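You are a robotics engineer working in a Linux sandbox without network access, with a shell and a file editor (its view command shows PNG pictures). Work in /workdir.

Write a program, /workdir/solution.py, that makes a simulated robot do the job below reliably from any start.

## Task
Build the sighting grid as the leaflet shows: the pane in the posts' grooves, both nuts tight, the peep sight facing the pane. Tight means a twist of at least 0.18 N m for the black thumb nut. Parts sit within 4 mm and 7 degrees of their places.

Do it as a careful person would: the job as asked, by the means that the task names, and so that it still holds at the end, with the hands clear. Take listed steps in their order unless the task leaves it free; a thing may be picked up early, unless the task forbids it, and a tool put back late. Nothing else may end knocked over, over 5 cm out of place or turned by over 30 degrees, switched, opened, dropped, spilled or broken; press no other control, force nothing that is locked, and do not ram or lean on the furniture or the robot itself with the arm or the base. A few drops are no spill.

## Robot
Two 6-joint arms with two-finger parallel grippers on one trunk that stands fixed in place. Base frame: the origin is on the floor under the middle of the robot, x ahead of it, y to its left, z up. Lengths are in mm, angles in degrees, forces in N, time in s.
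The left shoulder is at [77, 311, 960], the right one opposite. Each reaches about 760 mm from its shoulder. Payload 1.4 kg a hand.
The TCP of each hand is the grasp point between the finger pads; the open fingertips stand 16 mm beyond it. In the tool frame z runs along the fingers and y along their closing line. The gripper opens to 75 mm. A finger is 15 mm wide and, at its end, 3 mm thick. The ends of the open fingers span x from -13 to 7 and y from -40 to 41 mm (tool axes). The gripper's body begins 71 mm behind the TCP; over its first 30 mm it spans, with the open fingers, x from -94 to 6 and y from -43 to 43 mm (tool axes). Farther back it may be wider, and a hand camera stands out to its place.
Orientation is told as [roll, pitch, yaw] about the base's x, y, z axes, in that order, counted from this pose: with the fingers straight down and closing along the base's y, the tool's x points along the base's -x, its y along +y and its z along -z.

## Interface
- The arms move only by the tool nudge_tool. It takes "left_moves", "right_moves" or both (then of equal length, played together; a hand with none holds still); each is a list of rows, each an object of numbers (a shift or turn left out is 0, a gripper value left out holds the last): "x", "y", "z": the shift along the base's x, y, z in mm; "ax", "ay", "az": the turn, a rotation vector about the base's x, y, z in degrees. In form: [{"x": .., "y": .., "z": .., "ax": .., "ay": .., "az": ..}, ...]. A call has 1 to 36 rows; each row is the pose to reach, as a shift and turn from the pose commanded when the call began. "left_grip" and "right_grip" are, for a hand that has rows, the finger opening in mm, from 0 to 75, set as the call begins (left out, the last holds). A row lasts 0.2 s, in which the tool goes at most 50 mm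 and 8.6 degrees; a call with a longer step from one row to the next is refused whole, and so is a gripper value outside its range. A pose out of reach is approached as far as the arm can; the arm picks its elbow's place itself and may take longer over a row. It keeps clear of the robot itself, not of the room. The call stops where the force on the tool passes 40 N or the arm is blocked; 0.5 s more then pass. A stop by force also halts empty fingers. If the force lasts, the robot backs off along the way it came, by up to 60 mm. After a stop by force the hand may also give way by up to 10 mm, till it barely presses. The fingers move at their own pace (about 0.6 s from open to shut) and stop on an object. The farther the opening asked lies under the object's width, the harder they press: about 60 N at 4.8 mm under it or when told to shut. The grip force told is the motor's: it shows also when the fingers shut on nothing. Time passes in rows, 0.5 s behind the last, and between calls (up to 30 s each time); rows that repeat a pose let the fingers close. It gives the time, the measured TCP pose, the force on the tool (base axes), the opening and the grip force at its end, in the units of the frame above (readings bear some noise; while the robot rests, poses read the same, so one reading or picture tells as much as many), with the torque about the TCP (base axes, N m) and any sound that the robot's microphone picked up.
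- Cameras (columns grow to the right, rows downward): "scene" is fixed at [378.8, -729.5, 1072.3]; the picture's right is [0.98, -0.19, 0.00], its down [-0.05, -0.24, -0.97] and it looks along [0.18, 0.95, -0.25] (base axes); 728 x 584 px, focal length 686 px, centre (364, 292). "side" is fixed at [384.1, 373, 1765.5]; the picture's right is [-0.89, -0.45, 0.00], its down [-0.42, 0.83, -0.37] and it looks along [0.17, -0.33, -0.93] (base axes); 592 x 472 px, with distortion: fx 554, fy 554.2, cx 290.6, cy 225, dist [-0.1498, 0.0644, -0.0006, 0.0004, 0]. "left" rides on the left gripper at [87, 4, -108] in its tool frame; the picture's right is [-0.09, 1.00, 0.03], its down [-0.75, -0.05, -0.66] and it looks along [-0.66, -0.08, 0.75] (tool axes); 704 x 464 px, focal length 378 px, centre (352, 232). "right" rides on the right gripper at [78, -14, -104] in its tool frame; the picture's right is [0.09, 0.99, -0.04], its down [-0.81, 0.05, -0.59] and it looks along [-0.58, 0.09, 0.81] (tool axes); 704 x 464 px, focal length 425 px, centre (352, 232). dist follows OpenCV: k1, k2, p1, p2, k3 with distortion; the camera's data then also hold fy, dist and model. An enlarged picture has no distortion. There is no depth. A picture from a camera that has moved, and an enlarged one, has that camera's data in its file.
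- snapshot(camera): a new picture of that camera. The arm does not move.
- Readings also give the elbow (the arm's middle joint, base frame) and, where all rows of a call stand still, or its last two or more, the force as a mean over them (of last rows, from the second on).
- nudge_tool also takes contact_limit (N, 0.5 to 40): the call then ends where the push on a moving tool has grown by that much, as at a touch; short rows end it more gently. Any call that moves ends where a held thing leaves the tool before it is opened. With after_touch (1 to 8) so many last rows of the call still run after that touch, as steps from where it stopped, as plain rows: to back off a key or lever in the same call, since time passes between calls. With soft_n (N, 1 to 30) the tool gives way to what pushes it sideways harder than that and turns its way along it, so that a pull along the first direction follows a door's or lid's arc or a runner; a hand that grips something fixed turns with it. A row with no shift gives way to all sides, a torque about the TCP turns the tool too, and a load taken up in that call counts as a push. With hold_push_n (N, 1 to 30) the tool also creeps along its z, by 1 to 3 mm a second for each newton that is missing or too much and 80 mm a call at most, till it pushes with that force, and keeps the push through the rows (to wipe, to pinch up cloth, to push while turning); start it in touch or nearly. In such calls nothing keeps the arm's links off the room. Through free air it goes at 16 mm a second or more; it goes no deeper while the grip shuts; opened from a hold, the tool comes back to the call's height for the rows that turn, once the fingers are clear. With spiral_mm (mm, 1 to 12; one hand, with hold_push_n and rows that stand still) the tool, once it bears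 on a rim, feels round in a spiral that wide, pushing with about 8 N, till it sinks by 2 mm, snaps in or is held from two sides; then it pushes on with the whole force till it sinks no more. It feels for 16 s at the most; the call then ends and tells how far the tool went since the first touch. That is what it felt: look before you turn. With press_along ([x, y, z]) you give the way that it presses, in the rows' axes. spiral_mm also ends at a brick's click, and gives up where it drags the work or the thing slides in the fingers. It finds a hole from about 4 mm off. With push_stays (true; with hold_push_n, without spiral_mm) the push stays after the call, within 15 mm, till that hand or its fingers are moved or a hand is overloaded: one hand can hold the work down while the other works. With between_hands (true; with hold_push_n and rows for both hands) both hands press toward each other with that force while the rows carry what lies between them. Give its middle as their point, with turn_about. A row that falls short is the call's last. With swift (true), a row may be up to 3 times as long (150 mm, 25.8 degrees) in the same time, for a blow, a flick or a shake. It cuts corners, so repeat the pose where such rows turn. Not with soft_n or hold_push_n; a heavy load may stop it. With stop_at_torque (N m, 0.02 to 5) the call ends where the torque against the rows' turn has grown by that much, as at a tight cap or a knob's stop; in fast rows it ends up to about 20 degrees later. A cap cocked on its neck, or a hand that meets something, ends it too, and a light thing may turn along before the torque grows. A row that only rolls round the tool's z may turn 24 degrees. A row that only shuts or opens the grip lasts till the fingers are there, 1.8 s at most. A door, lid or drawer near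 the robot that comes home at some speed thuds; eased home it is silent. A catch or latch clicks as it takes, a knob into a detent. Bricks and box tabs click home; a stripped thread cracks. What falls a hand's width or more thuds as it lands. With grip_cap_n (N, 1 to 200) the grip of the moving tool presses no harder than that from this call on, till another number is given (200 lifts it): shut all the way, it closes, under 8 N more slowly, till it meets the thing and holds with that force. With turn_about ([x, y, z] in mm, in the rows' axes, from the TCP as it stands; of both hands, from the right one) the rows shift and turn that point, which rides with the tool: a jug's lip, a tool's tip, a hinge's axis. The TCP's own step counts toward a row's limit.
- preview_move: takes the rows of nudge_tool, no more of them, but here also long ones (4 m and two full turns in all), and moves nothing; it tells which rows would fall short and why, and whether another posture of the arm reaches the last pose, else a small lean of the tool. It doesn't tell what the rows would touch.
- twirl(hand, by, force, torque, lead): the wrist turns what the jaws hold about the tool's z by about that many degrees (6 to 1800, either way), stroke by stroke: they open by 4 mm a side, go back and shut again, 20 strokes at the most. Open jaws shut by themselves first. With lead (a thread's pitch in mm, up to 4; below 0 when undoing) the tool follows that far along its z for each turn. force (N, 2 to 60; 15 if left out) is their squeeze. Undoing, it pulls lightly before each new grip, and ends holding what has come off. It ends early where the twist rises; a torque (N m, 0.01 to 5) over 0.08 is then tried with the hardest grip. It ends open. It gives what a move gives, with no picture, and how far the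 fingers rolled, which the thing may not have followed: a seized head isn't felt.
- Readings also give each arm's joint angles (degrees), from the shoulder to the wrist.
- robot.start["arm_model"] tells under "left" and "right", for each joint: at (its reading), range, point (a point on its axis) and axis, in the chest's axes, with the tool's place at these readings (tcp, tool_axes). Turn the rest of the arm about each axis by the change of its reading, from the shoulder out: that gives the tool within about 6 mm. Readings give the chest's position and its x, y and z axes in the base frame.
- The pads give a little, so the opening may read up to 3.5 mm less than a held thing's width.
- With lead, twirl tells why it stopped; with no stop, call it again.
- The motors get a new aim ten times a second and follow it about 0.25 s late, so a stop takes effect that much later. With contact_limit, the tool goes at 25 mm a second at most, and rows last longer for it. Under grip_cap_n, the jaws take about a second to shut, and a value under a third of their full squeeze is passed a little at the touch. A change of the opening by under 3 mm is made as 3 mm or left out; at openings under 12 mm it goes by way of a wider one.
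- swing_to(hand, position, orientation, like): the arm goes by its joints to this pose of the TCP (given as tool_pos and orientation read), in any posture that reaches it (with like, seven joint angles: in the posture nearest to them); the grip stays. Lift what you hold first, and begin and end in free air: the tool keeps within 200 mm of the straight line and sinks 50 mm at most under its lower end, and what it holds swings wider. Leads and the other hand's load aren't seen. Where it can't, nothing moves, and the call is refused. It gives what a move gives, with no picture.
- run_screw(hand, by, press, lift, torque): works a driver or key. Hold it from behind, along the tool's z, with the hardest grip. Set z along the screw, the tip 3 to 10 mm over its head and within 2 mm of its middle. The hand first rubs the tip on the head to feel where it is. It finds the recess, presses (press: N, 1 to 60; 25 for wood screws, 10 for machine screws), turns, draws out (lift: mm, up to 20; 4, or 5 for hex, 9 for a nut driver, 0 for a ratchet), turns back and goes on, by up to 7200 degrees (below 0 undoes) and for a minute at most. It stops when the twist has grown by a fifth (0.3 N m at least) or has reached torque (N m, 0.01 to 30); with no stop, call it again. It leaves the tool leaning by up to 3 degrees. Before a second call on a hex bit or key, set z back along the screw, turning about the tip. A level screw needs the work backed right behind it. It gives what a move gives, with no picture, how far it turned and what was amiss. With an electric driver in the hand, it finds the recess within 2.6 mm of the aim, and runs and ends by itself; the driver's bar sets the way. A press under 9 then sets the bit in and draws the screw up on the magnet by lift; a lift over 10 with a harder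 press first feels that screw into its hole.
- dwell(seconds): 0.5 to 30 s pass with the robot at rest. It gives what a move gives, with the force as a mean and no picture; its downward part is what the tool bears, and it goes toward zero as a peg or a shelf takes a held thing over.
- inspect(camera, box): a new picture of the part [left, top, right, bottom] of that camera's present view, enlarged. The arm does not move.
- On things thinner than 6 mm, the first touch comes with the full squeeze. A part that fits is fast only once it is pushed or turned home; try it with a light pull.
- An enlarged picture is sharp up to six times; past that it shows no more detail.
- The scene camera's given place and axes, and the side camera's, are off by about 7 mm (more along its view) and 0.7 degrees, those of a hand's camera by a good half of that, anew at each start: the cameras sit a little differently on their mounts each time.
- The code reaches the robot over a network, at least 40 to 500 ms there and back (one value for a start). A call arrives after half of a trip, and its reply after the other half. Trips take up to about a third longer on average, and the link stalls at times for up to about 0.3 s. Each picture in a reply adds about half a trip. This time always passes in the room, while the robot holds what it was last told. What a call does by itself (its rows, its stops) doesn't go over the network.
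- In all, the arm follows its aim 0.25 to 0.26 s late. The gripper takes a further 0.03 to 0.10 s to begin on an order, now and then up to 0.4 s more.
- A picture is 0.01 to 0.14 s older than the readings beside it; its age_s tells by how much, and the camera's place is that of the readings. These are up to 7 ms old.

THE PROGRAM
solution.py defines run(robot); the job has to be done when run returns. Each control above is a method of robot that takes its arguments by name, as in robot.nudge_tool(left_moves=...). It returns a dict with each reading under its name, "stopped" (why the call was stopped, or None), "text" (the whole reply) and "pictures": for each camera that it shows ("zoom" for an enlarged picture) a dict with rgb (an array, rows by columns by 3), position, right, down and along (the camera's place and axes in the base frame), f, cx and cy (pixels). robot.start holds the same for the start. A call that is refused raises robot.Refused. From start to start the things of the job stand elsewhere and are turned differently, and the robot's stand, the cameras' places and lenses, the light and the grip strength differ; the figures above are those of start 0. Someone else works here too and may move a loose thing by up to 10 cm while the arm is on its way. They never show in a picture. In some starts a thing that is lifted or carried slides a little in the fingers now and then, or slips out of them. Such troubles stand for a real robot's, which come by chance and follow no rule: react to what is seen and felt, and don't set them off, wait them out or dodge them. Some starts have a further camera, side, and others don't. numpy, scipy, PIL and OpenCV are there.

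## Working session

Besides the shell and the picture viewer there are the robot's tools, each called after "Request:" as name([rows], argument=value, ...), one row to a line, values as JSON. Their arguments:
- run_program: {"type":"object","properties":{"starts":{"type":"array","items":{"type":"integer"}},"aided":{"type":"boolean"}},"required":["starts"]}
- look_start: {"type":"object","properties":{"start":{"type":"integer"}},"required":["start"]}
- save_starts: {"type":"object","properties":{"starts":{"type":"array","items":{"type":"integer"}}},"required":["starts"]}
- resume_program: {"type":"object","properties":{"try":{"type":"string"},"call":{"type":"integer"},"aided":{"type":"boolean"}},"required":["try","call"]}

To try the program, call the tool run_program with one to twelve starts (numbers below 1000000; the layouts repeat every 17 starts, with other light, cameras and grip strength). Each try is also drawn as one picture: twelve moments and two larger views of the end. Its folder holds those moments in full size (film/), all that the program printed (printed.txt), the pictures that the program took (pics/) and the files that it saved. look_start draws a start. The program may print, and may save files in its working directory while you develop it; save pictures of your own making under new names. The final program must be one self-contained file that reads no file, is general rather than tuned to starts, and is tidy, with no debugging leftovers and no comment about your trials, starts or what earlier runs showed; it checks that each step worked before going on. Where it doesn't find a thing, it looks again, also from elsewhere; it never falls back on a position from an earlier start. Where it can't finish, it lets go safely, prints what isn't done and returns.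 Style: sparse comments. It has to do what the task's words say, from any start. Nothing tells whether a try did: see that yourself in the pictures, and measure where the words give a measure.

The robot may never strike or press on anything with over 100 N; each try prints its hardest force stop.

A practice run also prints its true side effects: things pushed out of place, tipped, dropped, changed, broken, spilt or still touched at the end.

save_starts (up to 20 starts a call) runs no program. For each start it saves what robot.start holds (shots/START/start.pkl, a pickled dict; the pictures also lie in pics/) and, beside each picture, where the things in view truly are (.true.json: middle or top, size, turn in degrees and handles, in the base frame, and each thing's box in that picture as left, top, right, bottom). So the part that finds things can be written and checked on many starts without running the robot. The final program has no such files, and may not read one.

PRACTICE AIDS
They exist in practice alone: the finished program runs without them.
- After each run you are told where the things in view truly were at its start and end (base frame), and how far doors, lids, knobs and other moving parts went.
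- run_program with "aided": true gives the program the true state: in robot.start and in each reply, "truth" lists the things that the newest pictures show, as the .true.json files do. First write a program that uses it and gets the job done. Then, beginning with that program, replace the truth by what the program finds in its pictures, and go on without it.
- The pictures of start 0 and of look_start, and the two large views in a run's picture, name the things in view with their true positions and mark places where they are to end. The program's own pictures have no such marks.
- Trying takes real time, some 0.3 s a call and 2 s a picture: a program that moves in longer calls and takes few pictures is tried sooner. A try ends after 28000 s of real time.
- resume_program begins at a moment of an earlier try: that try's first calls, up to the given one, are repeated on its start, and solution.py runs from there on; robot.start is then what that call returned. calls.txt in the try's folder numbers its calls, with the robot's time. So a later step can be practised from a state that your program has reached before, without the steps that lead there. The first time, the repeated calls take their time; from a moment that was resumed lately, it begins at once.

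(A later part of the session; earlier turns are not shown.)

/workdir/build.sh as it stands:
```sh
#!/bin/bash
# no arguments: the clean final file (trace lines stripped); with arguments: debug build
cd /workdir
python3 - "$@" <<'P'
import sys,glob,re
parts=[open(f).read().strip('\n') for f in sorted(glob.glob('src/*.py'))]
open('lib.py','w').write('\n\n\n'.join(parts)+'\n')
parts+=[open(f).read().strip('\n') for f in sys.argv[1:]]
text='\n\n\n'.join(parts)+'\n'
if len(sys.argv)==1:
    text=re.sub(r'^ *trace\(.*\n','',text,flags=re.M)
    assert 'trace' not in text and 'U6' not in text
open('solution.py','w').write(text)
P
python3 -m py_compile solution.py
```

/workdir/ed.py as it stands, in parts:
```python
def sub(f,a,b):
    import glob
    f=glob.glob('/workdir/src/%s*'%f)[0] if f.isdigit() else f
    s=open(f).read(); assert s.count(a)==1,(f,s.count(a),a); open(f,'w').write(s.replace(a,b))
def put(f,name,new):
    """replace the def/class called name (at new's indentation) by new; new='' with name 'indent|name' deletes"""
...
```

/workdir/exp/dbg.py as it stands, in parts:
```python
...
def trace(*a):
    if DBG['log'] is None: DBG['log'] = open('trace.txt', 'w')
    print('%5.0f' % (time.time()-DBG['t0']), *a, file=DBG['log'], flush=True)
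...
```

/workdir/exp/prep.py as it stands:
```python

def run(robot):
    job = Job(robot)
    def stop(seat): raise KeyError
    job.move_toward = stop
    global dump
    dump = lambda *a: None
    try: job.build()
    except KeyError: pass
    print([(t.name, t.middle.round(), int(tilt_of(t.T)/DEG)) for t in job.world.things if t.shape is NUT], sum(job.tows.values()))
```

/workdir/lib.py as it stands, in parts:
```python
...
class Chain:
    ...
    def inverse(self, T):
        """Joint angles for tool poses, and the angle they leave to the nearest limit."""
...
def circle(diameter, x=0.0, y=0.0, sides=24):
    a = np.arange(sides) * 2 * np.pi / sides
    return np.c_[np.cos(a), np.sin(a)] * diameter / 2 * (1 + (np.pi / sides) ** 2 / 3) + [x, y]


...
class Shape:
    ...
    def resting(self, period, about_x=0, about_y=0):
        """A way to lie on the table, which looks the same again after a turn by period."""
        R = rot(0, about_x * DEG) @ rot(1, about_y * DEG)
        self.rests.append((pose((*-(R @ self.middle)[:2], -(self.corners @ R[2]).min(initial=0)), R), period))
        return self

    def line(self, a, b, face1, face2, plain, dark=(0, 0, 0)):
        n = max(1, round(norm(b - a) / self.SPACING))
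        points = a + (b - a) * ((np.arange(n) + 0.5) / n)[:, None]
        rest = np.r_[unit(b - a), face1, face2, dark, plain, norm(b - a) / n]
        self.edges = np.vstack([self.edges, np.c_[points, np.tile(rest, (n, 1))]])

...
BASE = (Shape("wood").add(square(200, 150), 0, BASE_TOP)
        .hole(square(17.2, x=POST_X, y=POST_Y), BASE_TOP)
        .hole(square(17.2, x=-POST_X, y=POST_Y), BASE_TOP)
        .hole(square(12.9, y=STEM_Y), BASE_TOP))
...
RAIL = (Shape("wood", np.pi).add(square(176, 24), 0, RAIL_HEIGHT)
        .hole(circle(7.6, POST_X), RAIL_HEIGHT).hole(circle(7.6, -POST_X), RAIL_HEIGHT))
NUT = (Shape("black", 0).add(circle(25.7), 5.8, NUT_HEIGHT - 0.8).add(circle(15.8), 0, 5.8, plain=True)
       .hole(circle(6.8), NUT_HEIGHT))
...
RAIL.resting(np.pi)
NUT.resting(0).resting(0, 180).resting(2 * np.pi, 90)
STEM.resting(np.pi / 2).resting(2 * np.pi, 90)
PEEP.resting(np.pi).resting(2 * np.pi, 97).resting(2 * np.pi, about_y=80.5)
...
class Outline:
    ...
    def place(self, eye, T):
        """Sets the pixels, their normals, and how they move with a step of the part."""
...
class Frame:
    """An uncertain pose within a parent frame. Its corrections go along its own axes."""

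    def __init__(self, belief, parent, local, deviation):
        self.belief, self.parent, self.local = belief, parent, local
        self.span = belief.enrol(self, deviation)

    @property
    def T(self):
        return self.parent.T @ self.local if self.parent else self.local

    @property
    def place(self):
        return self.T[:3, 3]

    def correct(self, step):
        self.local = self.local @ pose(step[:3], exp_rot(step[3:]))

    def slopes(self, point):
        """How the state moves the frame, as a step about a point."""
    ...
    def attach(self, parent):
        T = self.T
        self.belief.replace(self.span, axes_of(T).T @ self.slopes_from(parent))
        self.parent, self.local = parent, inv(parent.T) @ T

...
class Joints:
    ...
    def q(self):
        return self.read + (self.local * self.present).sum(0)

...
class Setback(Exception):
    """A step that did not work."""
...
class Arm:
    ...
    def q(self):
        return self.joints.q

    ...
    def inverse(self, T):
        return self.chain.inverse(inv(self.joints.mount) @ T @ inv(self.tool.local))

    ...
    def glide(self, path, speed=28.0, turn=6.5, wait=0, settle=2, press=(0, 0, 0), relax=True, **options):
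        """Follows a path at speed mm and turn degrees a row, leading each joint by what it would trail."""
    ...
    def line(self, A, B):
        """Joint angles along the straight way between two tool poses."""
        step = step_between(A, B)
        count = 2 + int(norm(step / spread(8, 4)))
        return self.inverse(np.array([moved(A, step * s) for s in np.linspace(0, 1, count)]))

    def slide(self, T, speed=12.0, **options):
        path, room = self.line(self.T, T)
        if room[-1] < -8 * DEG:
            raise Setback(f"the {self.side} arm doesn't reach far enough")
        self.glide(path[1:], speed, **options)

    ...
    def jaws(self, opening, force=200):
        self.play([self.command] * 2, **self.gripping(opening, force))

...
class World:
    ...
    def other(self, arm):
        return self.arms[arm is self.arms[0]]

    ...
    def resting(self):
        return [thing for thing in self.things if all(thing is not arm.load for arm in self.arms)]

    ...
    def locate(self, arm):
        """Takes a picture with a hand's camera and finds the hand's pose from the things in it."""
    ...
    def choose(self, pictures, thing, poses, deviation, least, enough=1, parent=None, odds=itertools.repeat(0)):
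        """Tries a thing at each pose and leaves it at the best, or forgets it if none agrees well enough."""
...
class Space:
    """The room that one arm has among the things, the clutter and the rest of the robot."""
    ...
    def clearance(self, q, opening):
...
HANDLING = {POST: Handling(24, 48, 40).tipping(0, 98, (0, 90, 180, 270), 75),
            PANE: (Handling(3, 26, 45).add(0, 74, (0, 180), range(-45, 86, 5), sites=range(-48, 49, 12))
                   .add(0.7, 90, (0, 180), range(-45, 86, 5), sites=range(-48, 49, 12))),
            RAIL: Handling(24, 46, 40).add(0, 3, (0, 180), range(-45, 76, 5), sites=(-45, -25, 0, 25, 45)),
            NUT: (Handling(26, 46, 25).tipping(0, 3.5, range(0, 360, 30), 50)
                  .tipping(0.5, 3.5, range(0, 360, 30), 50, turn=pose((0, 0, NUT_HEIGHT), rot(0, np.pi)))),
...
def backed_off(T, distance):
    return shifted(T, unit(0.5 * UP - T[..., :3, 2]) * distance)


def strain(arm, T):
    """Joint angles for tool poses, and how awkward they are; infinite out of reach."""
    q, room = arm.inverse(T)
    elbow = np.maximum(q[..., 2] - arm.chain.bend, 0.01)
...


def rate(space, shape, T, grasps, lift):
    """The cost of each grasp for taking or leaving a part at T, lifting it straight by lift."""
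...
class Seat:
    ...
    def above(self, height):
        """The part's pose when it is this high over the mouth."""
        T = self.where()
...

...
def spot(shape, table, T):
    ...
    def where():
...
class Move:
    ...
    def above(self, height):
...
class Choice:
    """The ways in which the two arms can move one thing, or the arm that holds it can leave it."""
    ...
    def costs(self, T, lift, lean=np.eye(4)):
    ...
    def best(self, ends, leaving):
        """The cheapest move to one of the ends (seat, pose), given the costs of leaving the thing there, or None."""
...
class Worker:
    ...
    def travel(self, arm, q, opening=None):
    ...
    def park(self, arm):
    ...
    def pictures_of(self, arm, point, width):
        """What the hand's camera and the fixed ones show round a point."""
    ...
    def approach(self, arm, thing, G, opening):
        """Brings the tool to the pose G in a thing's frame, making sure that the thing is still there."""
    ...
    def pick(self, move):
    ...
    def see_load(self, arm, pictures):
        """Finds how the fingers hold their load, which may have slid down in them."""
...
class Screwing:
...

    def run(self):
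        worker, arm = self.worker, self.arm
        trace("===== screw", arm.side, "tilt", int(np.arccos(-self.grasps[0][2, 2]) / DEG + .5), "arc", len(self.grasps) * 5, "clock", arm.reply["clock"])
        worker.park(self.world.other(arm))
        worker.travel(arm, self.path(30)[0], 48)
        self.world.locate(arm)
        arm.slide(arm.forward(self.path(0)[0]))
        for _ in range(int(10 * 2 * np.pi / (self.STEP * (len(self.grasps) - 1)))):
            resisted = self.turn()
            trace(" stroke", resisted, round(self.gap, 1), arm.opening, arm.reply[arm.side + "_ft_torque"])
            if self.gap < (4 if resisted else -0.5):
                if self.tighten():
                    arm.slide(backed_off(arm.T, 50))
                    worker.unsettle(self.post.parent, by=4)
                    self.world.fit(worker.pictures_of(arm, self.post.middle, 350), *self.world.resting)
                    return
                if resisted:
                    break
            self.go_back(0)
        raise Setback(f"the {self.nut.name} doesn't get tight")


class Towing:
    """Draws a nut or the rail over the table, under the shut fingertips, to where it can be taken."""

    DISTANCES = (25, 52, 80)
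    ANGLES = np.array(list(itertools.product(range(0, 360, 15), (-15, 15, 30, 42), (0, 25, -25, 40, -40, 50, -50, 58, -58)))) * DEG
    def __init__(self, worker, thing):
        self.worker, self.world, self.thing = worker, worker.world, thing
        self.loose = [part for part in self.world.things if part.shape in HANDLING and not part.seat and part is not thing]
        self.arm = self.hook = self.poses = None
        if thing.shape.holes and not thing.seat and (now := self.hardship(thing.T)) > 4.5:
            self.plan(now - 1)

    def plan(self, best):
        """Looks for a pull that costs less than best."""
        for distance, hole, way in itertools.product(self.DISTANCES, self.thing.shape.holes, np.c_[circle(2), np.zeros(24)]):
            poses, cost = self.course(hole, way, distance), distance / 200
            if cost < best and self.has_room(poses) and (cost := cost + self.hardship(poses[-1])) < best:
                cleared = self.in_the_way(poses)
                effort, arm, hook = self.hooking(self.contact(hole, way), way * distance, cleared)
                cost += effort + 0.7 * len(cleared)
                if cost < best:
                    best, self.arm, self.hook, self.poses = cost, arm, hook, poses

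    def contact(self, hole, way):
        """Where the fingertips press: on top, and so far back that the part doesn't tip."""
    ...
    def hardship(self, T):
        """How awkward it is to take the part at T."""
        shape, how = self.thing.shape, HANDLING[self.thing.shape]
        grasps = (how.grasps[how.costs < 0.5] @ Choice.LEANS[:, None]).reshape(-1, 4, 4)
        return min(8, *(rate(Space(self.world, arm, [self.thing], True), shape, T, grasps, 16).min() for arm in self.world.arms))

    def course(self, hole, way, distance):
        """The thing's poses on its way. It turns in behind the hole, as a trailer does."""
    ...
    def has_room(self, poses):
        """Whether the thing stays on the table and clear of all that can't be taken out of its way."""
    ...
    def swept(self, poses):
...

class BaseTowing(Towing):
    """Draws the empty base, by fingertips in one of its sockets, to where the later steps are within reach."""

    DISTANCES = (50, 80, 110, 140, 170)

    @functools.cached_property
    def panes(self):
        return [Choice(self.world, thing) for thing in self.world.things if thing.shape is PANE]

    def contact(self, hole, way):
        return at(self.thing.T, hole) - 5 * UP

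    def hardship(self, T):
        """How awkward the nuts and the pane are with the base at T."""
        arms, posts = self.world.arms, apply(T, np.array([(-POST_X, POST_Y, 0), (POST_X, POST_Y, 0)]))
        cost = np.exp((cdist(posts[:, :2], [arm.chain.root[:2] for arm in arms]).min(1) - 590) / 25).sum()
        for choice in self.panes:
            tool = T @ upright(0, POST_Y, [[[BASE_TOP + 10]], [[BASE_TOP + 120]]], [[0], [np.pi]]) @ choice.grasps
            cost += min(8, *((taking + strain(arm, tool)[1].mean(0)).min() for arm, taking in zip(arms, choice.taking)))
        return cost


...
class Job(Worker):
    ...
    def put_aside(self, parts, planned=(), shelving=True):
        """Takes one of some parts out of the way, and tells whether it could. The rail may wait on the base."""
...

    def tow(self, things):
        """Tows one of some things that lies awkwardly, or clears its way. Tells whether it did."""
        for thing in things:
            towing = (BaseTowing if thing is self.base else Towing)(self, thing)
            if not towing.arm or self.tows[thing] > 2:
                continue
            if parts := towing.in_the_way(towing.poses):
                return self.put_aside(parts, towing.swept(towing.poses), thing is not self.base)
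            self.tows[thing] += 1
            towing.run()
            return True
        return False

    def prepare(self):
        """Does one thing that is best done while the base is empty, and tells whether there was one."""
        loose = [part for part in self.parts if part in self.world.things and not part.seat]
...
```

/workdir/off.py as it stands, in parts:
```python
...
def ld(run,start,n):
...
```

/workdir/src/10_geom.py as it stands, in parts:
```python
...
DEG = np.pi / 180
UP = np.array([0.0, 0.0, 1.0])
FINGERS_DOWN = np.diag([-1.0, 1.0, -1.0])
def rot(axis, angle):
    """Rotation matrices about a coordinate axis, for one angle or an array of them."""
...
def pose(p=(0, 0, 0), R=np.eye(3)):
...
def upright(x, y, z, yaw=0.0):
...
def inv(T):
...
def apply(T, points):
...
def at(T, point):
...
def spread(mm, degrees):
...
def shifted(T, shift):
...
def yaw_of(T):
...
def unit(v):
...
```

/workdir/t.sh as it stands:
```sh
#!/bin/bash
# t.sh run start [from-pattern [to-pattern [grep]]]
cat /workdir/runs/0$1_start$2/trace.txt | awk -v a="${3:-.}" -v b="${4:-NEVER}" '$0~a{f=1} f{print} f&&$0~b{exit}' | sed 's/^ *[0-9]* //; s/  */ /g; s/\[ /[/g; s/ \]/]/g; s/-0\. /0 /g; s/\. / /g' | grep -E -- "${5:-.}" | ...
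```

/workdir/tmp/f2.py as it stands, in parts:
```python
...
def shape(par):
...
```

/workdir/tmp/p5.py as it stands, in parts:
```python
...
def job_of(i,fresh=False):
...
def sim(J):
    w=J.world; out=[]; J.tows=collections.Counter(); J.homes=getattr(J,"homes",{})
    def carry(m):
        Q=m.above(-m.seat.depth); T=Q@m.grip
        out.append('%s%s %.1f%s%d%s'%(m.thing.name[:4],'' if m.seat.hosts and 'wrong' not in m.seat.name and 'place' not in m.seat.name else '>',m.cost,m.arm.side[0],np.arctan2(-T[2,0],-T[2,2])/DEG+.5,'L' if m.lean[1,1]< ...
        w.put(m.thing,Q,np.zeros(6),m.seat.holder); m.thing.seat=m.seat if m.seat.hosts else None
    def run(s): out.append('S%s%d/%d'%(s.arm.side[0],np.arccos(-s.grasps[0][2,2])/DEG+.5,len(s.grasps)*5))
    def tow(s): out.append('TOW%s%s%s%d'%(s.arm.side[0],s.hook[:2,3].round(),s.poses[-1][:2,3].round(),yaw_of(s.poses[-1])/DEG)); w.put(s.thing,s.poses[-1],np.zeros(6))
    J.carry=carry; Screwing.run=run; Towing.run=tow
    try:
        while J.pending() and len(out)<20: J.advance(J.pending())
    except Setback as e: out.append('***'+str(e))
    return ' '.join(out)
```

Request:
run_program(starts=[3,20,37,1006,1023,54], aided=true)

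```text
start 3: the program ran to its end; ended at 220 s after 81 calls; force stops 0; side effects: none; picture: runs/044_start3/film.png
truly, at the start (base frame, mm): grid frame base middle [370.0, 143.0, 757.0], turned -89.0 degrees; grooved post middle [469.0, -97.0, 828.0], turned -126.0 degrees; grooved post middle [419.0, -60.0, 828.0], turned 66.0 degrees; grid pane middle [330.0, 298.0, 804.0], turned 176.0 degrees; top rail middle [218.0, 142.0, 753.0], turned -85.0 degrees; sight stem middle [369.0, 355.0, 772.0], turned 40.0 degrees; peep sight middle [223.0, 341.0, 768.0], turned 115.0 degrees; black thumb nut middle [175.0, 119.0, 754.0], turned 167.0 degrees; black thumb nut middle [267.0, -72.0, 754.0], turned 112.0 degrees; brass column middle [409.0, -214.0, 823.0], turned -58.0 degrees; pane holder middle [330.0, 296.0, 758.0], turned 86.0 degrees; prism arm middle [233.0, -255.0, 760.0], turned -51.0 degrees; column holder middle [409.0, -214.0, 760.0], turned -58.0 degrees; lucida board middle [380.0, -442.0, 774.0], turned -68.0 degrees; wooden palm middle [402.0, 452.0, 793.0], turned -91.0 degrees; thick thumb middle [355.0, 527.0, 774.0], turned -102.0 degrees
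truly, at the end (base frame, mm): grid frame base middle [370.0, 143.0, 757.0], turned -89.0 degrees; grooved post middle [469.0, -97.0, 828.0], turned -126.0 degrees; grooved post middle [419.0, -60.0, 828.0], turned 66.0 degrees; grid pane middle [330.0, 298.0, 804.0], turned 176.0 degrees; top rail middle [327.0, 142.0, 775.0], turned -89.0 degrees; sight stem middle [369.0, 355.0, 772.0], turned 40.0 degrees; peep sight middle [223.0, 341.0, 768.0], turned 115.0 degrees; black thumb nut middle [206.0, 96.0, 754.0], turned 169.0 degrees; black thumb nut middle [267.0, -72.0, 754.0], turned 112.0 degrees; pane holder middle [330.0, 296.0, 758.0], turned 86.0 degrees; post holder middle [419.0, -60.0, 756.0], turned 54.0 degrees; lucida board middle [380.0, -442.0, 774.0], turned -68.0 degrees; prism arm middle [233.0, -255.0, 760.0], turned -51.0 degrees; brass column middle [409.0, -214.0, 823.0], turned -58.0 degrees; column holder middle [409.0, -214.0, 760.0], turned -58.0 degrees; wooden palm middle [402.0, 452.0, 793.0], turned -91.0 degrees
[('nut', array([265., -73., 752.]), 0), ('nut', array([205.,  96., 752.]), 0)] 2

start 20: the program ran to its end; ended at 161 s after 67 calls; force stops 0; side effects: none; picture: runs/044_start20/film.png
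truly, at the start (base frame, mm): grid frame base middle [370.0, 143.0, 755.0], turned -89.0 degrees; grooved post middle [469.0, -97.0, 827.0], turned -126.0 degrees; grooved post middle [419.0, -60.0, 827.0], turned 66.0 degrees; grid pane middle [330.0, 298.0, 802.0], turned 176.0 degrees; top rail middle [218.0, 142.0, 752.0], turned -85.0 degrees; sight stem middle [369.0, 355.0, 771.0], turned 40.0 degrees; peep sight middle [223.0, 341.0, 766.0], turned 115.0 degrees; black thumb nut middle [175.0, 119.0, 752.0], turned 167.0 degrees; black thumb nut middle [267.0, -72.0, 752.0], turned 112.0 degrees; brass column middle [409.0, -214.0, 821.0], turned -58.0 degrees; pane holder middle [330.0, 296.0, 756.0], turned 86.0 degrees; prism arm middle [233.0, -255.0, 759.0], turned -51.0 degrees; column holder middle [409.0, -214.0, 758.0], turned -58.0 degrees; lucida board middle [380.0, -442.0, 772.0], turned -68.0 degrees; wooden palm middle [402.0, 452.0, 792.0], turned -91.0 degrees; thick thumb middle [355.0, 527.0, 772.0], turned -102.0 degrees
truly, at the end (base frame, mm): grid frame base middle [370.0, 143.0, 755.0], turned -89.0 degrees; grooved post middle [469.0, -97.0, 827.0], turned -126.0 degrees; grooved post middle [419.0, -60.0, 827.0], turned 66.0 degrees; grid pane middle [330.0, 298.0, 802.0], turned 176.0 degrees; top rail middle [328.0, 140.0, 774.0], turned -89.0 degrees; sight stem middle [369.0, 355.0, 771.0], turned 40.0 degrees; peep sight middle [223.0, 341.0, 766.0], turned 115.0 degrees; black thumb nut middle [160.0, 146.0, 752.0], turned -168.0 degrees; black thumb nut middle [267.0, -72.0, 752.0], turned 112.0 degrees; pane holder middle [330.0, 296.0, 756.0], turned 86.0 degrees; lucida board middle [380.0, -442.0, 772.0], turned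 -68.0 degrees; post holder middle [419.0, -60.0, 755.0], turned 54.0 degrees; prism arm middle [233.0, -255.0, 759.0], turned -51.0 degrees; brass column middle [409.0, -214.0, 821.0], turned -58.0 degrees; wooden palm middle [402.0, 452.0, 792.0], turned -91.0 degrees; column holder middle [409.0, -214.0, 758.0], turned -58.0 degrees
[('nut', array([266., -72., 750.]), 0), ('nut', array([159., 147., 750.]), 0)] 1

start 37: the program ran to its end; ended at 757 s after 265 calls; force stops 0; side effects: none; picture: runs/044_start37/film.png
truly, at the start (base frame, mm): grid frame base middle [370.0, 143.0, 758.0], turned -89.0 degrees; grooved post middle [469.0, -97.0, 829.0], turned -126.0 degrees; grooved post middle [419.0, -60.0, 829.0], turned 66.0 degrees; grid pane middle [330.0, 298.0, 805.0], turned 176.0 degrees; top rail middle [218.0, 142.0, 754.0], turned -85.0 degrees; sight stem middle [369.0, 355.0, 773.0], turned 40.0 degrees; peep sight middle [223.0, 341.0, 768.0], turned 115.0 degrees; black thumb nut middle [175.0, 119.0, 755.0], turned 167.0 degrees; black thumb nut middle [267.0, -72.0, 755.0], turned 112.0 degrees; brass column middle [409.0, -214.0, 824.0], turned -58.0 degrees; pane holder middle [330.0, 296.0, 759.0], turned 86.0 degrees; prism arm middle [233.0, -255.0, 761.0], turned -51.0 degrees; column holder middle [409.0, -214.0, 761.0], turned -58.0 degrees; lucida board middle [380.0, -442.0, 775.0], turned -68.0 degrees; wooden palm middle [402.0, 452.0, 794.0], turned -91.0 degrees; thick thumb middle [355.0, 527.0, 775.0], turned -102.0 degrees
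truly, at the end (base frame, mm): grid frame base middle [370.0, 143.0, 758.0], turned -89.0 degrees; grooved post middle [469.0, -97.0, 829.0], turned -126.0 degrees; grooved post middle [419.0, -60.0, 829.0], turned 66.0 degrees; grid pane middle [330.0, 298.0, 805.0], turned 176.0 degrees; top rail middle [328.0, 140.0, 776.0], turned -89.0 degrees; sight stem middle [369.0, 355.0, 773.0], turned 40.0 degrees; peep sight middle [223.0, 341.0, 768.0], turned 115.0 degrees; black thumb nut middle [197.0, 140.0, 757.0], turned 164.0 degrees; black thumb nut middle [267.0, -72.0, 755.0], turned 112.0 degrees; thick thumb middle [355.0, 527.0, 775.0], turned -102.0 degrees; wooden palm middle [402.0, 452.0, 794.0], turned -91.0 degrees; wrist stand middle [412.0, 705.0, 778.0], turned -29.0 degrees; lucida board middle [380.0, -442.0, 775.0], turned -68.0 degrees; brass column middle [409.0, -214.0, 824.0], turned -58.0 degrees; leaflet middle [673.0, -439.0, 879.0], turned -69.0 degrees; pane holder middle [330.0, 296.0, 759.0], turned 86.0 degrees
Setback: the nut did not follow the fingers.
Setback: the nut did not follow the fingers.
Setback: the nut is not where it was.
[('nut', array([264., -78., 753.]), 0), ('nut', array([196., 134., 755.]), 26)] 3

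start 1006: the program ran to its end; ended at 201 s after 83 calls; force stops 0; side effects: none; picture: runs/044_start1006/film.png
truly, at the start (base frame, mm): grid frame base middle [370.0, 143.0, 744.0], turned -89.0 degrees; grooved post middle [469.0, -97.0, 816.0], turned -126.0 degrees; grooved post middle [419.0, -60.0, 816.0], turned 66.0 degrees; grid pane middle [330.0, 298.0, 791.0], turned 176.0 degrees; top rail middle [218.0, 142.0, 741.0], turned -85.0 degrees; sight stem middle [369.0, 355.0, 760.0], turned 40.0 degrees; peep sight middle [223.0, 341.0, 755.0], turned 115.0 degrees; black thumb nut middle [175.0, 119.0, 741.0], turned 167.0 degrees; black thumb nut middle [266.0, -72.0, 741.0], turned 112.0 degrees; post holder middle [419.0, -60.0, 744.0], turned 54.0 degrees; pane holder middle [330.0, 296.0, 745.0], turned 86.0 degrees; brass column middle [409.0, -214.0, 810.0], turned -58.0 degrees; wooden palm middle [402.0, 452.0, 781.0], turned -91.0 degrees; column holder middle [409.0, -214.0, 747.0], turned -58.0 degrees; prism arm middle [233.0, -255.0, 748.0], turned -51.0 degrees; leaflet middle [632.0, 204.0, 866.0], turned -76.0 degrees
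truly, at the end (base frame, mm): grid frame base middle [370.0, 143.0, 744.0], turned -89.0 degrees; grooved post middle [469.0, -97.0, 816.0], turned -126.0 degrees; grooved post middle [419.0, -60.0, 816.0], turned 66.0 degrees; grid pane middle [330.0, 298.0, 791.0], turned 176.0 degrees; top rail middle [329.0, 141.0, 763.0], turned -89.0 degrees; sight stem middle [369.0, 355.0, 760.0], turned 40.0 degrees; peep sight middle [223.0, 341.0, 755.0], turned 115.0 degrees; black thumb nut middle [207.0, 155.0, 741.0], turned 174.0 degrees; black thumb nut middle [266.0, -72.0, 741.0], turned 112.0 degrees; pane holder middle [330.0, 296.0, 745.0], turned 86.0 degrees; post holder middle [419.0, -60.0, 744.0], turned 54.0 degrees; lucida board middle [380.0, -442.0, 761.0], turned -68.0 degrees; wooden palm middle [402.0, 452.0, 781.0], turned -91.0 degrees; prism arm middle [233.0, -255.0, 748.0], turned -51.0 degrees; brass column middle [409.0, -214.0, 810.0], turned -58.0 degrees; column holder middle [409.0, -214.0, 747.0], turned -58.0 degrees
[('nut', array([264., -76., 741.]), 0), ('nut', array([204., 152., 741.]), 0)] 2

start 1023: the program ran to its end; ended at 162 s after 70 calls; force stops 0; side effects: none; picture: runs/044_start1023/film.png
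truly, at the start (base frame, mm): grid frame base middle [370.0, 143.0, 760.0], turned -89.0 degrees; grooved post middle [469.0, -97.0, 831.0], turned -126.0 degrees; grooved post middle [419.0, -60.0, 831.0], turned 66.0 degrees; grid pane middle [330.0, 298.0, 807.0], turned 176.0 degrees; top rail middle [218.0, 142.0, 756.0], turned -85.0 degrees; sight stem middle [369.0, 355.0, 775.0], turned 40.0 degrees; peep sight middle [223.0, 341.0, 771.0], turned 115.0 degrees; black thumb nut middle [175.0, 119.0, 757.0], turned 167.0 degrees; black thumb nut middle [267.0, -72.0, 757.0], turned 112.0 degrees; brass column middle [409.0, -214.0, 826.0], turned -58.0 degrees; pane holder middle [330.0, 296.0, 761.0], turned 86.0 degrees; prism arm middle [233.0, -255.0, 763.0], turned -51.0 degrees; column holder middle [409.0, -214.0, 763.0], turned -58.0 degrees; lucida board middle [380.0, -442.0, 777.0], turned -68.0 degrees; wooden palm middle [402.0, 452.0, 796.0], turned -91.0 degrees; post holder middle [419.0, -60.0, 759.0], turned 54.0 degrees
truly, at the end (base frame, mm): grid frame base middle [370.0, 143.0, 760.0], turned -89.0 degrees; grooved post middle [469.0, -97.0, 831.0], turned -126.0 degrees; grooved post middle [419.0, -60.0, 831.0], turned 66.0 degrees; grid pane middle [330.0, 298.0, 807.0], turned 176.0 degrees; top rail middle [329.0, 140.0, 778.0], turned -89.0 degrees; sight stem middle [369.0, 355.0, 775.0], turned 40.0 degrees; peep sight middle [223.0, 341.0, 771.0], turned 115.0 degrees; black thumb nut middle [191.0, 48.0, 757.0], turned 174.0 degrees; black thumb nut middle [267.0, -72.0, 757.0], turned 112.0 degrees; post holder middle [419.0, -60.0, 759.0], turned 54.0 degrees; wooden palm middle [402.0, 452.0, 796.0], turned -91.0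 degrees; thick thumb middle [355.0, 527.0, 777.0], turned -102.0 degrees; prism arm middle [233.0, -255.0, 763.0], turned -51.0 degrees; pane holder middle [330.0, 296.0, 761.0], turned 86.0 degrees; brass column middle [409.0, -214.0, 826.0], turned -58.0 degrees; column holder middle [409.0, -214.0, 763.0], turned -58.0 degrees
[('nut', array([259., -69., 754.]), 0), ('nut', array([184.,  50., 754.]), 0)] 1

start 54: the program ran to its end; ended at 585 s after 251 calls; force stops 0; side effects: none; picture: runs/044_start54/film.png
truly, at the start (base frame, mm): grid frame base middle [370.0, 143.0, 758.0], turned -89.0 degrees; grooved post middle [469.0, -97.0, 829.0], turned -126.0 degrees; grooved post middle [419.0, -60.0, 829.0], turned 66.0 degrees; grid pane middle [330.0, 298.0, 805.0], turned 176.0 degrees; top rail middle [218.0, 142.0, 754.0], turned -85.0 degrees; sight stem middle [369.0, 355.0, 773.0], turned 40.0 degrees; peep sight middle [223.0, 341.0, 768.0], turned 115.0 degrees; black thumb nut middle [175.0, 119.0, 755.0], turned 167.0 degrees; black thumb nut middle [267.0, -72.0, 755.0], turned 112.0 degrees; brass column middle [409.0, -214.0, 824.0], turned -58.0 degrees; pane holder middle [330.0, 296.0, 759.0], turned 86.0 degrees; prism arm middle [233.0, -255.0, 761.0], turned -51.0 degrees; column holder middle [409.0, -214.0, 761.0], turned -58.0 degrees; lucida board middle [380.0, -442.0, 775.0], turned -68.0 degrees; wooden palm middle [402.0, 452.0, 794.0], turned -91.0 degrees; thick thumb middle [355.0, 527.0, 775.0], turned -102.0 degrees
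truly, at the end (base frame, mm): grid frame base middle [370.0, 143.0, 758.0], turned -89.0 degrees; grooved post middle [469.0, -97.0, 829.0], turned -126.0 degrees; grooved post middle [419.0, -60.0, 829.0], turned 66.0 degrees; grid pane middle [330.0, 298.0, 805.0], turned 176.0 degrees; top rail middle [332.0, 142.0, 776.0], turned -89.0 degrees; sight stem middle [369.0, 355.0, 773.0], turned 40.0 degrees; peep sight middle [223.0, 341.0, 768.0], turned 115.0 degrees; black thumb nut middle [298.0, -237.0, 757.0], turned -30.0 degrees; black thumb nut middle [267.0, -72.0, 755.0], turned 112.0 degrees; lucida board middle [380.0, -442.0, 775.0], turned -68.0 degrees; brass column middle [409.0, -214.0, 824.0], turned -58.0 degrees; leaflet middle [673.0, -439.0, 879.0], turned -69.0 degrees; wooden palm middle [402.0, 452.0, 794.0], turned -91.0 degrees; thick thumb middle [355.0, 527.0, 775.0], turned -102.0 degrees; column holder middle [409.0, -214.0, 761.0], turned -58.0 degrees; prism arm middle [233.0, -255.0, 761.0], turned -51.0 degrees
Setback: the nut did not follow the fingers.
Setback: the nut did not follow the fingers.
Setback: the nut isn't seen on the table.
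[('nut', array([267., -71., 753.]), 0), ('nut', array([ 299., -240.,  753.]), 6)] 3
```

```bash
cd /workdir; for s in 3 20 37 1006 1023 54; do echo "## $s"; ./t.sh 44 $s . NEVER '=====|TOWED|SETBACK|at grasp|ANCHOR' | sed 's/\([0-9]\.[0-9]\)[0-9]*/\1/g'; grep nut runs/044_start$s/truth.txt | grep -v -- '-72.0' | sed 's/black thumb nut//; s/\.0//g' | tr '\n' ';'; echo; done
```

```text
## 3
===== rail on the base right 3.2 tilt 45 clock 57.5
at grasp [-0.6 0.0 0.1 -0.1 0.4 0.0]
===== tow nut right [-2 13.1 19.7] [-0.3 0.7 -0.5] [26.1 -45.2 0.] [173.7 118.1 744.3] 2.7 [199.9 72.8 744.3] 2.7
at grasp [-0.5 0.0 0.8 -0.0 0.2 -0.2]
TOWED [190.1 88.2 744.2] -12.0
===== tow nut left [-4.9 -12.0 18.6] [-0.2 -0.6 -0.7] [21.7 12.5 0.] [190.1 88.2 744.2] -12.0 [211.8 100.7 744.2] -12.0
at grasp [-1.4 -0.4 0.3 0.2 -0.1 0.2]
TOWED [204.8 95.5 744.3] -11.2
2   [175, 119, 754] 167 0;102   [192, 89, 754] 166 0;111   [206, 96, 754] 169 0;
## 20
===== rail on the base right 3.3 tilt 40 clock 48.7
at grasp [0.5 -0.3 0.6 0.0 0.1 0.0]
===== tow nut left [-0.2 -14.6 18.7] [-0.1 -0.7 -0.6] [6.5 24.2 0.] [173.0 119.0 742.0] -6.6 [179.5 143.3 742.0] -6.6
at grasp [-0.8 -0.3 0.7 0.2 0.0 0.1]
TOWED [158.5 146.7 742.1] -13.8
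2   [175, 119, 752] 167 0;101   [160, 146, 752] -168 0;
## 37
===== rail on the base right 3.2 tilt 40 clock 57.2
at grasp [0.2 -0.0 -0.0 0.0 0.0 -0.0]
===== tow nut right [-4.8 11.5 19.7] [-0.3 0.7 -0.5] [36.9 -36.9 0.] [170.4 113.5 744.9] -2.9 [207.3 76.6 744.9] -2.9
at grasp [-1.0 0.0 -0.1 -0.3 0.1 -0.0]
SETBACK the nut did not follow the fingers
===== tow nut left [-2.5 -14.1 18.6] [-0.2 -0.6 -0.7] [26.1 45.2 0.] [177.1 110.9 745.8] -7.5 [203.2 156.2 745.8] -7.5
at grasp [-0.1 0.3 0.1 -0.0 -0.0 0.1]
SETBACK the nut did not follow the fingers
===== tow nut left [-5.2 -6.8 20.7] [-0.4 -0.4 -0.7] [24.2 6.5 0.] [192.4 132.1 744.4] 0.6 [216.6 138.6 744.4] 0.6
SETBACK the nut is not where it was
2   [175, 119, 755] 167 0;244   [182, 117, 755] 159 0;445   [197, 140, 757] 164 41;
## 1006
===== rail on the base right 3.2 tilt 50 clock 53.2
at grasp [-0.3 0.3 1.2 -0.1 0.0 -0.1]
===== tow nut left [-4.4 -13.5 18.7] [-0.1 -0.7 -0.6] [26.1 45.2 0.] [171.9 115.1 732.6] 2.3 [198.0 160.4 732.6] 2.3
at grasp [-0.2 -0.0 0.3 0.2 0.2 -0.1]
TOWED [187.7 148.3 733.3] -7.0
===== tow nut left [-7 -9.7 18.6] [-0.2 -0.6 -0.7] [24.2 6.5 0.] [187.7 148.3 733.3] -7.0 [212.0 154.8 733.3] -7.0
at grasp [0.5 -0.0 0.6 0.1 0.2 -0.0]
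TOWED [203.8 152.0 733.3] -7.0
2   [175, 119, 741] 167 0;128   [191, 151, 741] 171 0;137   [207, 155, 741] 174 0;
## 1023
===== rail on the base right 3.2 tilt 40 clock 52.7
at grasp [0.9 0.1 0.2 -0.4 0.2 -0.0]
===== tow nut right [-1.2 13.8 19.9] [-0.3 0.6 -0.6] [20.8 -77.7 0.] [166.7 121.1 746.6] 0.3 [187.5 43.4 746.6] 0.3
at grasp [-0.3 0.1 0.4 -0.0 0.1 -0.1]
TOWED [183.5 50.1 746.6] -10.7
2   [175, 119, 757] 167 0;244   [191, 48, 757] 174 0;
## 54
===== rail on the base right 3.3 tilt 39 clock 50.8
at grasp [-0.6 0.3 0.2 -0.2 -0.0 -0.0]
===== tow nut left [-0.3 1.2 18.7] [-0.1 -0.7 -0.6] [20.8 -77.7 0.] [175.5 119.8 744.3] -7.3 [196.3 42.1 744.3] -7.3
at grasp [-0.5 -0.9 0.0 0.1 0.0 -0.0]
SETBACK the nut did not follow the fingers
===== tow nut left [-3.1 15.6 13.6] [-0.2 -0.6 -0.7] [17.7 -17.7 0.] [178.0 109.3 758.4] 39.1 [195.8 91.5 758.4] 39.1
at grasp [-0.6 0.0 -0.4 0.4 -0.2 -0.0]
SETBACK the nut did not follow the fingers
===== tow nut right [-1.1 14.2 18.7] [-0.1 0.7 -0.6] [20.8 -77.7 0.] [172.5 120.3 744.9] -3.5 [193.3 42.6 744.9] -3.5
at grasp [-0.9 0.4 -0.1 -0.1 0.1 -0.0]
TOWED [190.4 51.4 745.1] -4.8
===== nut on the table right 5.1 tilt -29 clock 388.4
at grasp [0.4 0.3 -0.2 0.3 0.2 -0.2]
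SETBACK the nut isn't seen on the table
2   [175, 119, 755] 167 0;344   [183, 103, 760] -143 90;391   [173, 119, 755] 172 0;531   [190, 51, 755] 176 0;540   [189, 49, 771] 176 0;543   [297, -230, 768] -34 9;548   [298, -237, 757] -30 41;
```

```bash
cd /workdir && export OMP_NUM_THREADS=1 OPENBLAS_NUM_THREADS=1; sed -n 36,120p src/20_shapes.py; sed -n 1,200p src/65_search.py | grep -n "rests" ; (cat tmp/p5.py; cat <<'E'
for i in range(17):
    J=job_of(i); w=J.world; s=''
    for t in J.parts:
        if t.seat: continue
        how=HANDLING[t.shape]; G=how.grasps[how.costs<.5]
        c=[min(rate(Space(w,a,[t],True),t.shape,t.T,G@L,16).min() for a in w.arms) for L in Choice.LEANS]
        if c[0]>1.5: s+=' %s%s %.1f/%.1f'%(t.name[:4],t.place[:2].round(),c[0],min(c[1:]))
    print(i,s)
E
)|python3 -
```

```text
    """A part as solids, and as points along the edges that a camera can see."""

    SPACING = 0.8

    def __init__(self, colour, period=2 * np.pi):
        self.colour, self.period = colour, period
        self.solids, self.boxes, self.holes, self.rests, self.marks, self.berths = [], [], [], [], [], []
        self.edges = np.zeros((0, 17))

    def add(self, outline, low, high, T=np.eye(4), plain=False):
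        """A prism. A plain one shows only its contour."""
        return self.fill(outline, low, high, T).draw(outline, low, high, T, plain)

    def fill(self, outline, low, high, T):
        """The room that a prism takes."""
        corners = np.vstack(rings(outline, low, high, T))
        self.boxes.append((corners.min(0), corners.max(0)))
        self.solids.append(Solid(corners))
        return self

    def draw(self, outline, low, high, T, plain, dark=False):
        """The edges of a prism. Those of a dark one count only against a lighter ground."""
        bottom, top = rings(outline, low, high, T)
        sides = unit(np.cross(np.roll(bottom, -1, 0) - bottom, top - bottom))
        for i in range(len(outline)):
            j = (i + 1) % len(outline)
            edges = [(bottom[i], bottom[j], -T[:3, 2], plain), (top[i], top[j], T[:3, 2], plain)]
            if np.cross(sides[i], sides[j]) @ T[:3, 2] > 0:
                edges.append((bottom[j], top[j], sides[j], plain or len(outline) > 12))
            for a, b, face, faint in edges:
                self.line(a, b, sides[i], face, faint, dark * -(sides[i] + face))
        return self

    def hole(self, outline, z):
        """The rim of a dark opening in a top face."""
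        ring = np.c_[outline, np.full(len(outline), z)]
        self.holes.append(ring.mean(0))
        for a, b in zip(ring, np.roll(ring, -1, 0)):
            self.line(a, b, UP, UP, False, unit(np.cross(UP, b - a)))
        return self

    def mark(self, point, normal, aside):
        """A dark spot on a face, which is lighter to both sides of it. It tells which way round the part is."""
        self.marks.append(np.array([point, normal, aside], float))
        return self

    def resting(self, period, about_x=0, about_y=0):
        """A way to lie on the table, which looks the same again after a turn by period."""
        R = rot(0, about_x * DEG) @ rot(1, about_y * DEG)
        self.rests.append((pose((*-(R @ self.middle)[:2], -(self.corners @ R[2]).min(initial=0)), R), period))
        return self

    def line(self, a, b, face1, face2, plain, dark=(0, 0, 0)):
        n = max(1, round(norm(b - a) / self.SPACING))
        points = a + (b - a) * ((np.arange(n) + 0.5) / n)[:, None]
        rest = np.r_[unit(b - a), face1, face2, dark, plain, norm(b - a) / n]
        self.edges = np.vstack([self.edges, np.c_[points, np.tile(rest, (n, 1))]])

    def corners(self):
        return np.vstack([s.corners for s in self.solids])

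    def middle(self):
        return (self.corners.min(0) + self.corners.max(0)) / 2

    def radius(self):
        return norm(self.corners - self.middle).max()

    def sketch(self):
        """A few points that span the part."""
        points = self.edges[:, :3]
        return points[np.unique(np.round(points / 12), axis=0, return_index=True)[1]]

    def core(self):
        """A few points well inside the part."""
        points = np.random.default_rng(0).uniform(self.corners.min(0), self.corners.max(0), (2000, 3))
        depth = -np.min([solid.outside(points) for solid in self.solids], 0)
        points, chosen = points[depth > max(1, 0.15 * depth.max())], [0]
        while len(chosen) < 32:
            chosen.append(cdist(points, points[chosen]).min(1).argmax())
        return points[chosen] + 0.08 * (self.middle - points[chosen])
90:                         for rest, period in shape.rests]
97:                                    for score, each, count, (_, period) in zip(scores, turns, counts, shape.rests)
0 
1 
2  peep[224. 266.] 1.5/0.6
3  rail[219. 142.] inf/0.7 nut[176. 118.] inf/inf peep[225. 341.] inf/inf
4 
5  peep[507. 200.] inf/inf
6 
7  peep[239. 111.] inf/1.5
8 
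9 
10 
11  nut[657.   0.] 3.0/1.4
12 
13 
14  peep[463. 230.] inf/0.7
15  stem[556. 331.] inf/inf peep[274. 361.] inf/inf
16 
```

```bash
cd /workdir && export OMP_NUM_THREADS=1 OPENBLAS_NUM_THREADS=1; python3 - <<'E'
from ed import *
put('87','plan','''
    def plan(self, best):
        """Looks for a pull that costs less than best."""
        for distance, hole, way in itertools.product(self.DISTANCES, self.thing.shape.holes, np.c_[circle(2), np.zeros(24)]):
            poses, cost = self.course(hole, way, distance), distance / 200
            if cost < best and self.has_room(poses) and (cost := cost + self.hardship(poses[-1])) < best:
                cleared = self.in_the_way(poses)
                for effort, arm, means in self.pulls(hole, way * distance, cleared):
                    if (total := cost + effort + 0.7 * len(cleared)) < best:
                        best, self.arm, self.means, self.poses = total, arm, means, poses
''')
sub('87','self.arm = self.hook = self.poses = None','self.arm = self.means = self.poses = None')
sub('87','''        self.loose = [part for part in self.world.things if part.shape in HANDLING and not part.seat and part is not thing]
''','')
sub('87','''    def plan(self, best):''','''    @property
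    def loose(self):
        return [part for part in self.world.things if part.shape in HANDLING and not part.seat and part is not self.thing]

    def plan(self, best):''')
sub('87','''        grasps = (how.grasps[how.costs < 0.5] @ Choice.LEANS[:, None]).reshape(-1, 4, 4)
        return min(8, *(rate(Space(self.world, arm, [self.thing], True), shape, T, grasps, 16).min() for arm in self.world.arms))''',
'''        return min(8, *(rate(Space(self.world, arm, [self.thing], True), shape, T, how.grasps[how.costs < 0.5] @ lean, 16).min() + 2 * (k > 0)
                        for arm in self.world.arms for k, lean in enumerate(Choice.LEANS)))''')
put('87','hooking','''
    def pulls(self, hole, shift, cleared):
        """For each arm that can pull, the effort and the tool's pose in the thing's frame."""
        azimuth, tilt, lean = self.ANGLES.T
        R = rot(2, azimuth) @ rot(0, lean) @ rot(1, -tilt) @ FINGERS_DOWN
        corner = np.c_[np.where(tilt > 0, 7, -4.6), -2 * np.sign(lean), np.full(len(R), 16)]
        tool = pose(self.contact(hole, unit(shift)), R) @ pose(-corner)
        stages = np.stack([backed_off(shifted(tool, 9 * UP), 50), tool, shifted(tool, shift), backed_off(shifted(tool, shift + 15 * UP), 50)], 1)
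        for arm in self.world.arms:
            (q, cost), space = strain(arm, stages), Space(self.world, arm, [self.thing, *cleared], True)
            cost = cost.max(1) + 0.6 * np.abs(lean) + 0.5 * (tilt - 0.6) ** 2
            good = np.flatnonzero(cost < 4)
            if len(good):
                gap = space.clearance(q[good].reshape(-1, 6), 0).reshape(len(good), -1).min(1)
                cost = cost[good] + np.where(gap > 4, 4 * np.exp(-np.abs(gap) / 5), np.inf)
                yield cost.min(), arm, inv(self.thing.T) @ tool[good[cost.argmin()]]
''')
put('87','run','''
    def run(self):
        worker, arm, thing, hook = self.worker, self.arm, self.thing, self.means
        tips = at(hook, (0, 0, 16))
        shift = at(self.poses[-1], tips) - at(thing.T, tips)
        weight = 6.5e-6 * np.ptp(thing.shape.corners, axis=0).prod()
        trace("===== tow", thing.name, arm.side, tips, shift, thing.place, int(yaw_of(thing.T) / DEG), self.poses[-1][:3, 3], int(yaw_of(self.poses[-1]) / DEG))
        worker.park(self.world.other(arm))
        worker.approach(arm, thing, inv(thing.T) @ shifted(thing.T @ hook, 9 * UP), 0)
        start = thing.T @ hook
        arm.slide(start, 4, press=-3 * UP, relax=False)
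        arm.glide(arm.line(start, shifted(start, shift))[0][1:], 6, press=0.43 * (4.5 + weight) * unit(shift) - 4.5 * UP)
        end = np.r_[at(arm.T, (0, 0, 16))[:2], at(thing.T, tips)[2]]
        arm.slide(shifted(arm.T, 15 * UP), 6)
        arm.slide(backed_off(arm.T, 50))
        arm.jaws(75)
        self.check(pose(end, rot(2, DEG * np.array([0, -8, 8, -16, 16])) @ self.poses[-1][:3, :3]) @ pose(-tips))

    def check(self, poses):
        """Finds the thing near one of the poses that it may have ended in."""
        thing = self.thing
        pictures = self.worker.pictures_of(self.arm, poses[0, :3, 3], 100 + 3 * thing.shape.radius)
        if not self.world.choose(pictures, thing, poses, spread((6, 6, 0), (0, 0, 4)), 0.35, 0.5):
            raise Setback(f"the {thing.name} isn't seen where it was drawn to")
        trace("TOWED", thing.place, int(yaw_of(thing.T) / DEG))
''')
sub('87','''class BaseTowing(Towing):''','''class Raking(Towing):
    """Sweeps a nut along with the side of the loose rail, which reaches in where no hand has room."""

    DISTANCES = (50, 80, 110)
    RUN_UP = 11

    def in_the_way(self, poses):
        return [part for part in super().in_the_way(poses) if part.shape is not RAIL]

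    def pulls(self, hole, shift, cleared):
        """For each way to put an end of the rail behind the nut, the effort, the arm and the move."""
        world, way = self.world, unit(shift)
        behind = self.thing.middle - (25 + self.RUN_UP) * way
        across = upright(*behind[:2], world.table.place[2] + 3, np.arctan2(way[1], way[0]) + np.pi / 2)
        for choice, end, turn in itertools.product(self.rails, (-60, 60), (0, np.pi)):
            T = across @ upright(end, 0, 0, turn)
            track = shifted(T, np.outer(np.linspace(0, 1, 6), shift + self.RUN_UP * way))
            if Space(world, world.arms[0], [self.thing, choice.thing, *cleared], True).gap(apply(track, RAIL.sketch) + 10 * UP).min() > 10:
                move = choice.best([(spot(RAIL, world.table, T), T)], [np.maximum(choice.costs(T, 25), choice.costs(track[-1], 25))])
                if move:
                    yield move.cost, move.arm, move

    @functools.cached_property
    def rails(self):
        return [Choice(self.world, part) for part in self.loose if part.shape is RAIL]

    def run(self):
        worker, arm, move, rail = self.worker, self.arm, self.means, self.means.thing
        shift = self.poses[-1][:3, 3] - self.thing.place
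        trace("===== rake", arm.side, self.thing.place, shift, move.above(0)[:3, 3], move.grip[:3, 3], round(move.cost, 1))
        worker.park(self.world.other(arm))
        worker.pick(move)
        worker.travel(arm, arm.inverse(move.above(22) @ inv(rail.local))[0])
        worker.see_load(arm, [self.world.locate(arm)])
        start = move.above(0) @ inv(rail.local)
        arm.slide(start, 6)
        arm.slide(shifted(start, shift + self.RUN_UP * unit(shift)), 5)
        arm.slide(shifted(arm.T, 25 * UP - 20 * unit(shift)), 6)
        self.check(shifted(self.poses[-1], np.outer((0, -12, 12), move.above(0)[:3, 0])))


class BaseTowing(Towing):''')
put('90','tow','''
    def tow(self, things):
        """Tows one of some things that lies awkwardly, or clears its way. Tells whether it did."""
        for thing in (thing for thing in things if self.tows[thing] < 3):
            for kind in {BASE: [BaseTowing], RAIL: [Towing], NUT: [Raking, Towing]}.get(thing.shape, []):
                towing = kind(self, thing)
                if not towing.arm:
                    continue
                if parts := towing.in_the_way(towing.poses):
                    return self.put_aside(parts, towing.swept(towing.poses), thing is not self.base)
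                self.tows[thing] += 1
                towing.run()
                return True
        return False
''')
sub('87','if thing.shape.holes and not thing.seat and (now','if not thing.seat and (now')
sub('25','.resting(2 * np.pi, 90)\nSTEM','.resting(2 * np.pi, 90).resting(2 * np.pi, 41)\nSTEM')
sub('tmp/p5.py',"out.append('TOW%s%s%s%d'%(s.arm.side[0],s.hook[:2,3].round(),s.poses[-1][:2,3].round(),yaw_of(s.poses[-1])/DEG)); w.put(s.thing,s.poses[-1],np.zeros(6))",
"""
        out.append('%s%s%s%d'%(type(s).__name__,s.arm.side[0],s.poses[-1][:2,3].round(),yaw_of(s.poses[-1])/DEG)); w.put(s.thing,s.poses[-1],np.zeros(6))
        if type(s) is Raking:
            m=s.means; T=m.above(0)@m.grip; out.append('(%.1f rail %s %d hand %s tilt %d)'%(m.cost,m.above(0)[:2,3].round(),yaw_of(m.above(0))/DEG,T[:2,3].round(),np.arctan2(-T[2,0],-T[2,2])/DEG))
            m.thing.attach(m.arm.tool); m.thing.local=inv(m.grip); m.arm.load=m.thing""")
sub('tmp/p5.py',"Towing.run=tow","Towing.run=Raking.run=tow")
sub('tmp/p5.py',"        w.put(m.thing,Q,","        m.arm.load=None; w.put(m.thing,Q,")
E
sed -n '/^def shifted/,/^$/p' src/10_geom.py; ./build.sh exp/dbg.py exp/prep.py; (cat tmp/p5.py; cat <<'E'
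for spec in ((43,1006,'step1'),(43,1023,'step1'),(42,1006,'step1'),3):
    J=job_of(3) if spec==3 else ld(*spec)[1]; t0=time.time()
    print(sim(J),int(time.time()-t0))
E
)|python3 -
```

```text
def shifted(T, shift):
    return pose(T[..., :3, 3] + shift, T[..., :3, :3])

rail 3.3r45L Towingr[212.  45.]-5 post 0.4l35 post 0.2l45 pane 0.3l20 rail 0.6l25 nut 0.5l45 Sl0/235 nut 1.1l-29 Sl0/230 stem 0.4l25 peep 1.5l-9 49
rail 3.3r40L Towingr[209.  52.]-4 post 0.4l35 post 0.2l45 pane 0.3l25 rail 0.6l25 nut 0.5l45 Sl0/235 nut 1.1l-29 Sl0/230 stem 0.4l25 peep 1.4l-9 49
rail 3.3r40L Towingr[212.  45.]-8 post 0.4l35 post 0.2l45 pane 0.3l20 rail 0.6l25 nut 0.5l45 Sl0/235 nut 1.1l-29 Sl0/230 stem 0.4l25 peep 1.4l-9 51
rail 3.3r40L Towingr[216.  49.]-5 post 0.4l35 post 0.2l45 pane 0.3l25 rail 0.6l25 nut 0.5l45 Sl0/235 nut 1.1l-29 Sl0/230 stem 0.4l30 peep 1.4l-9 47
```

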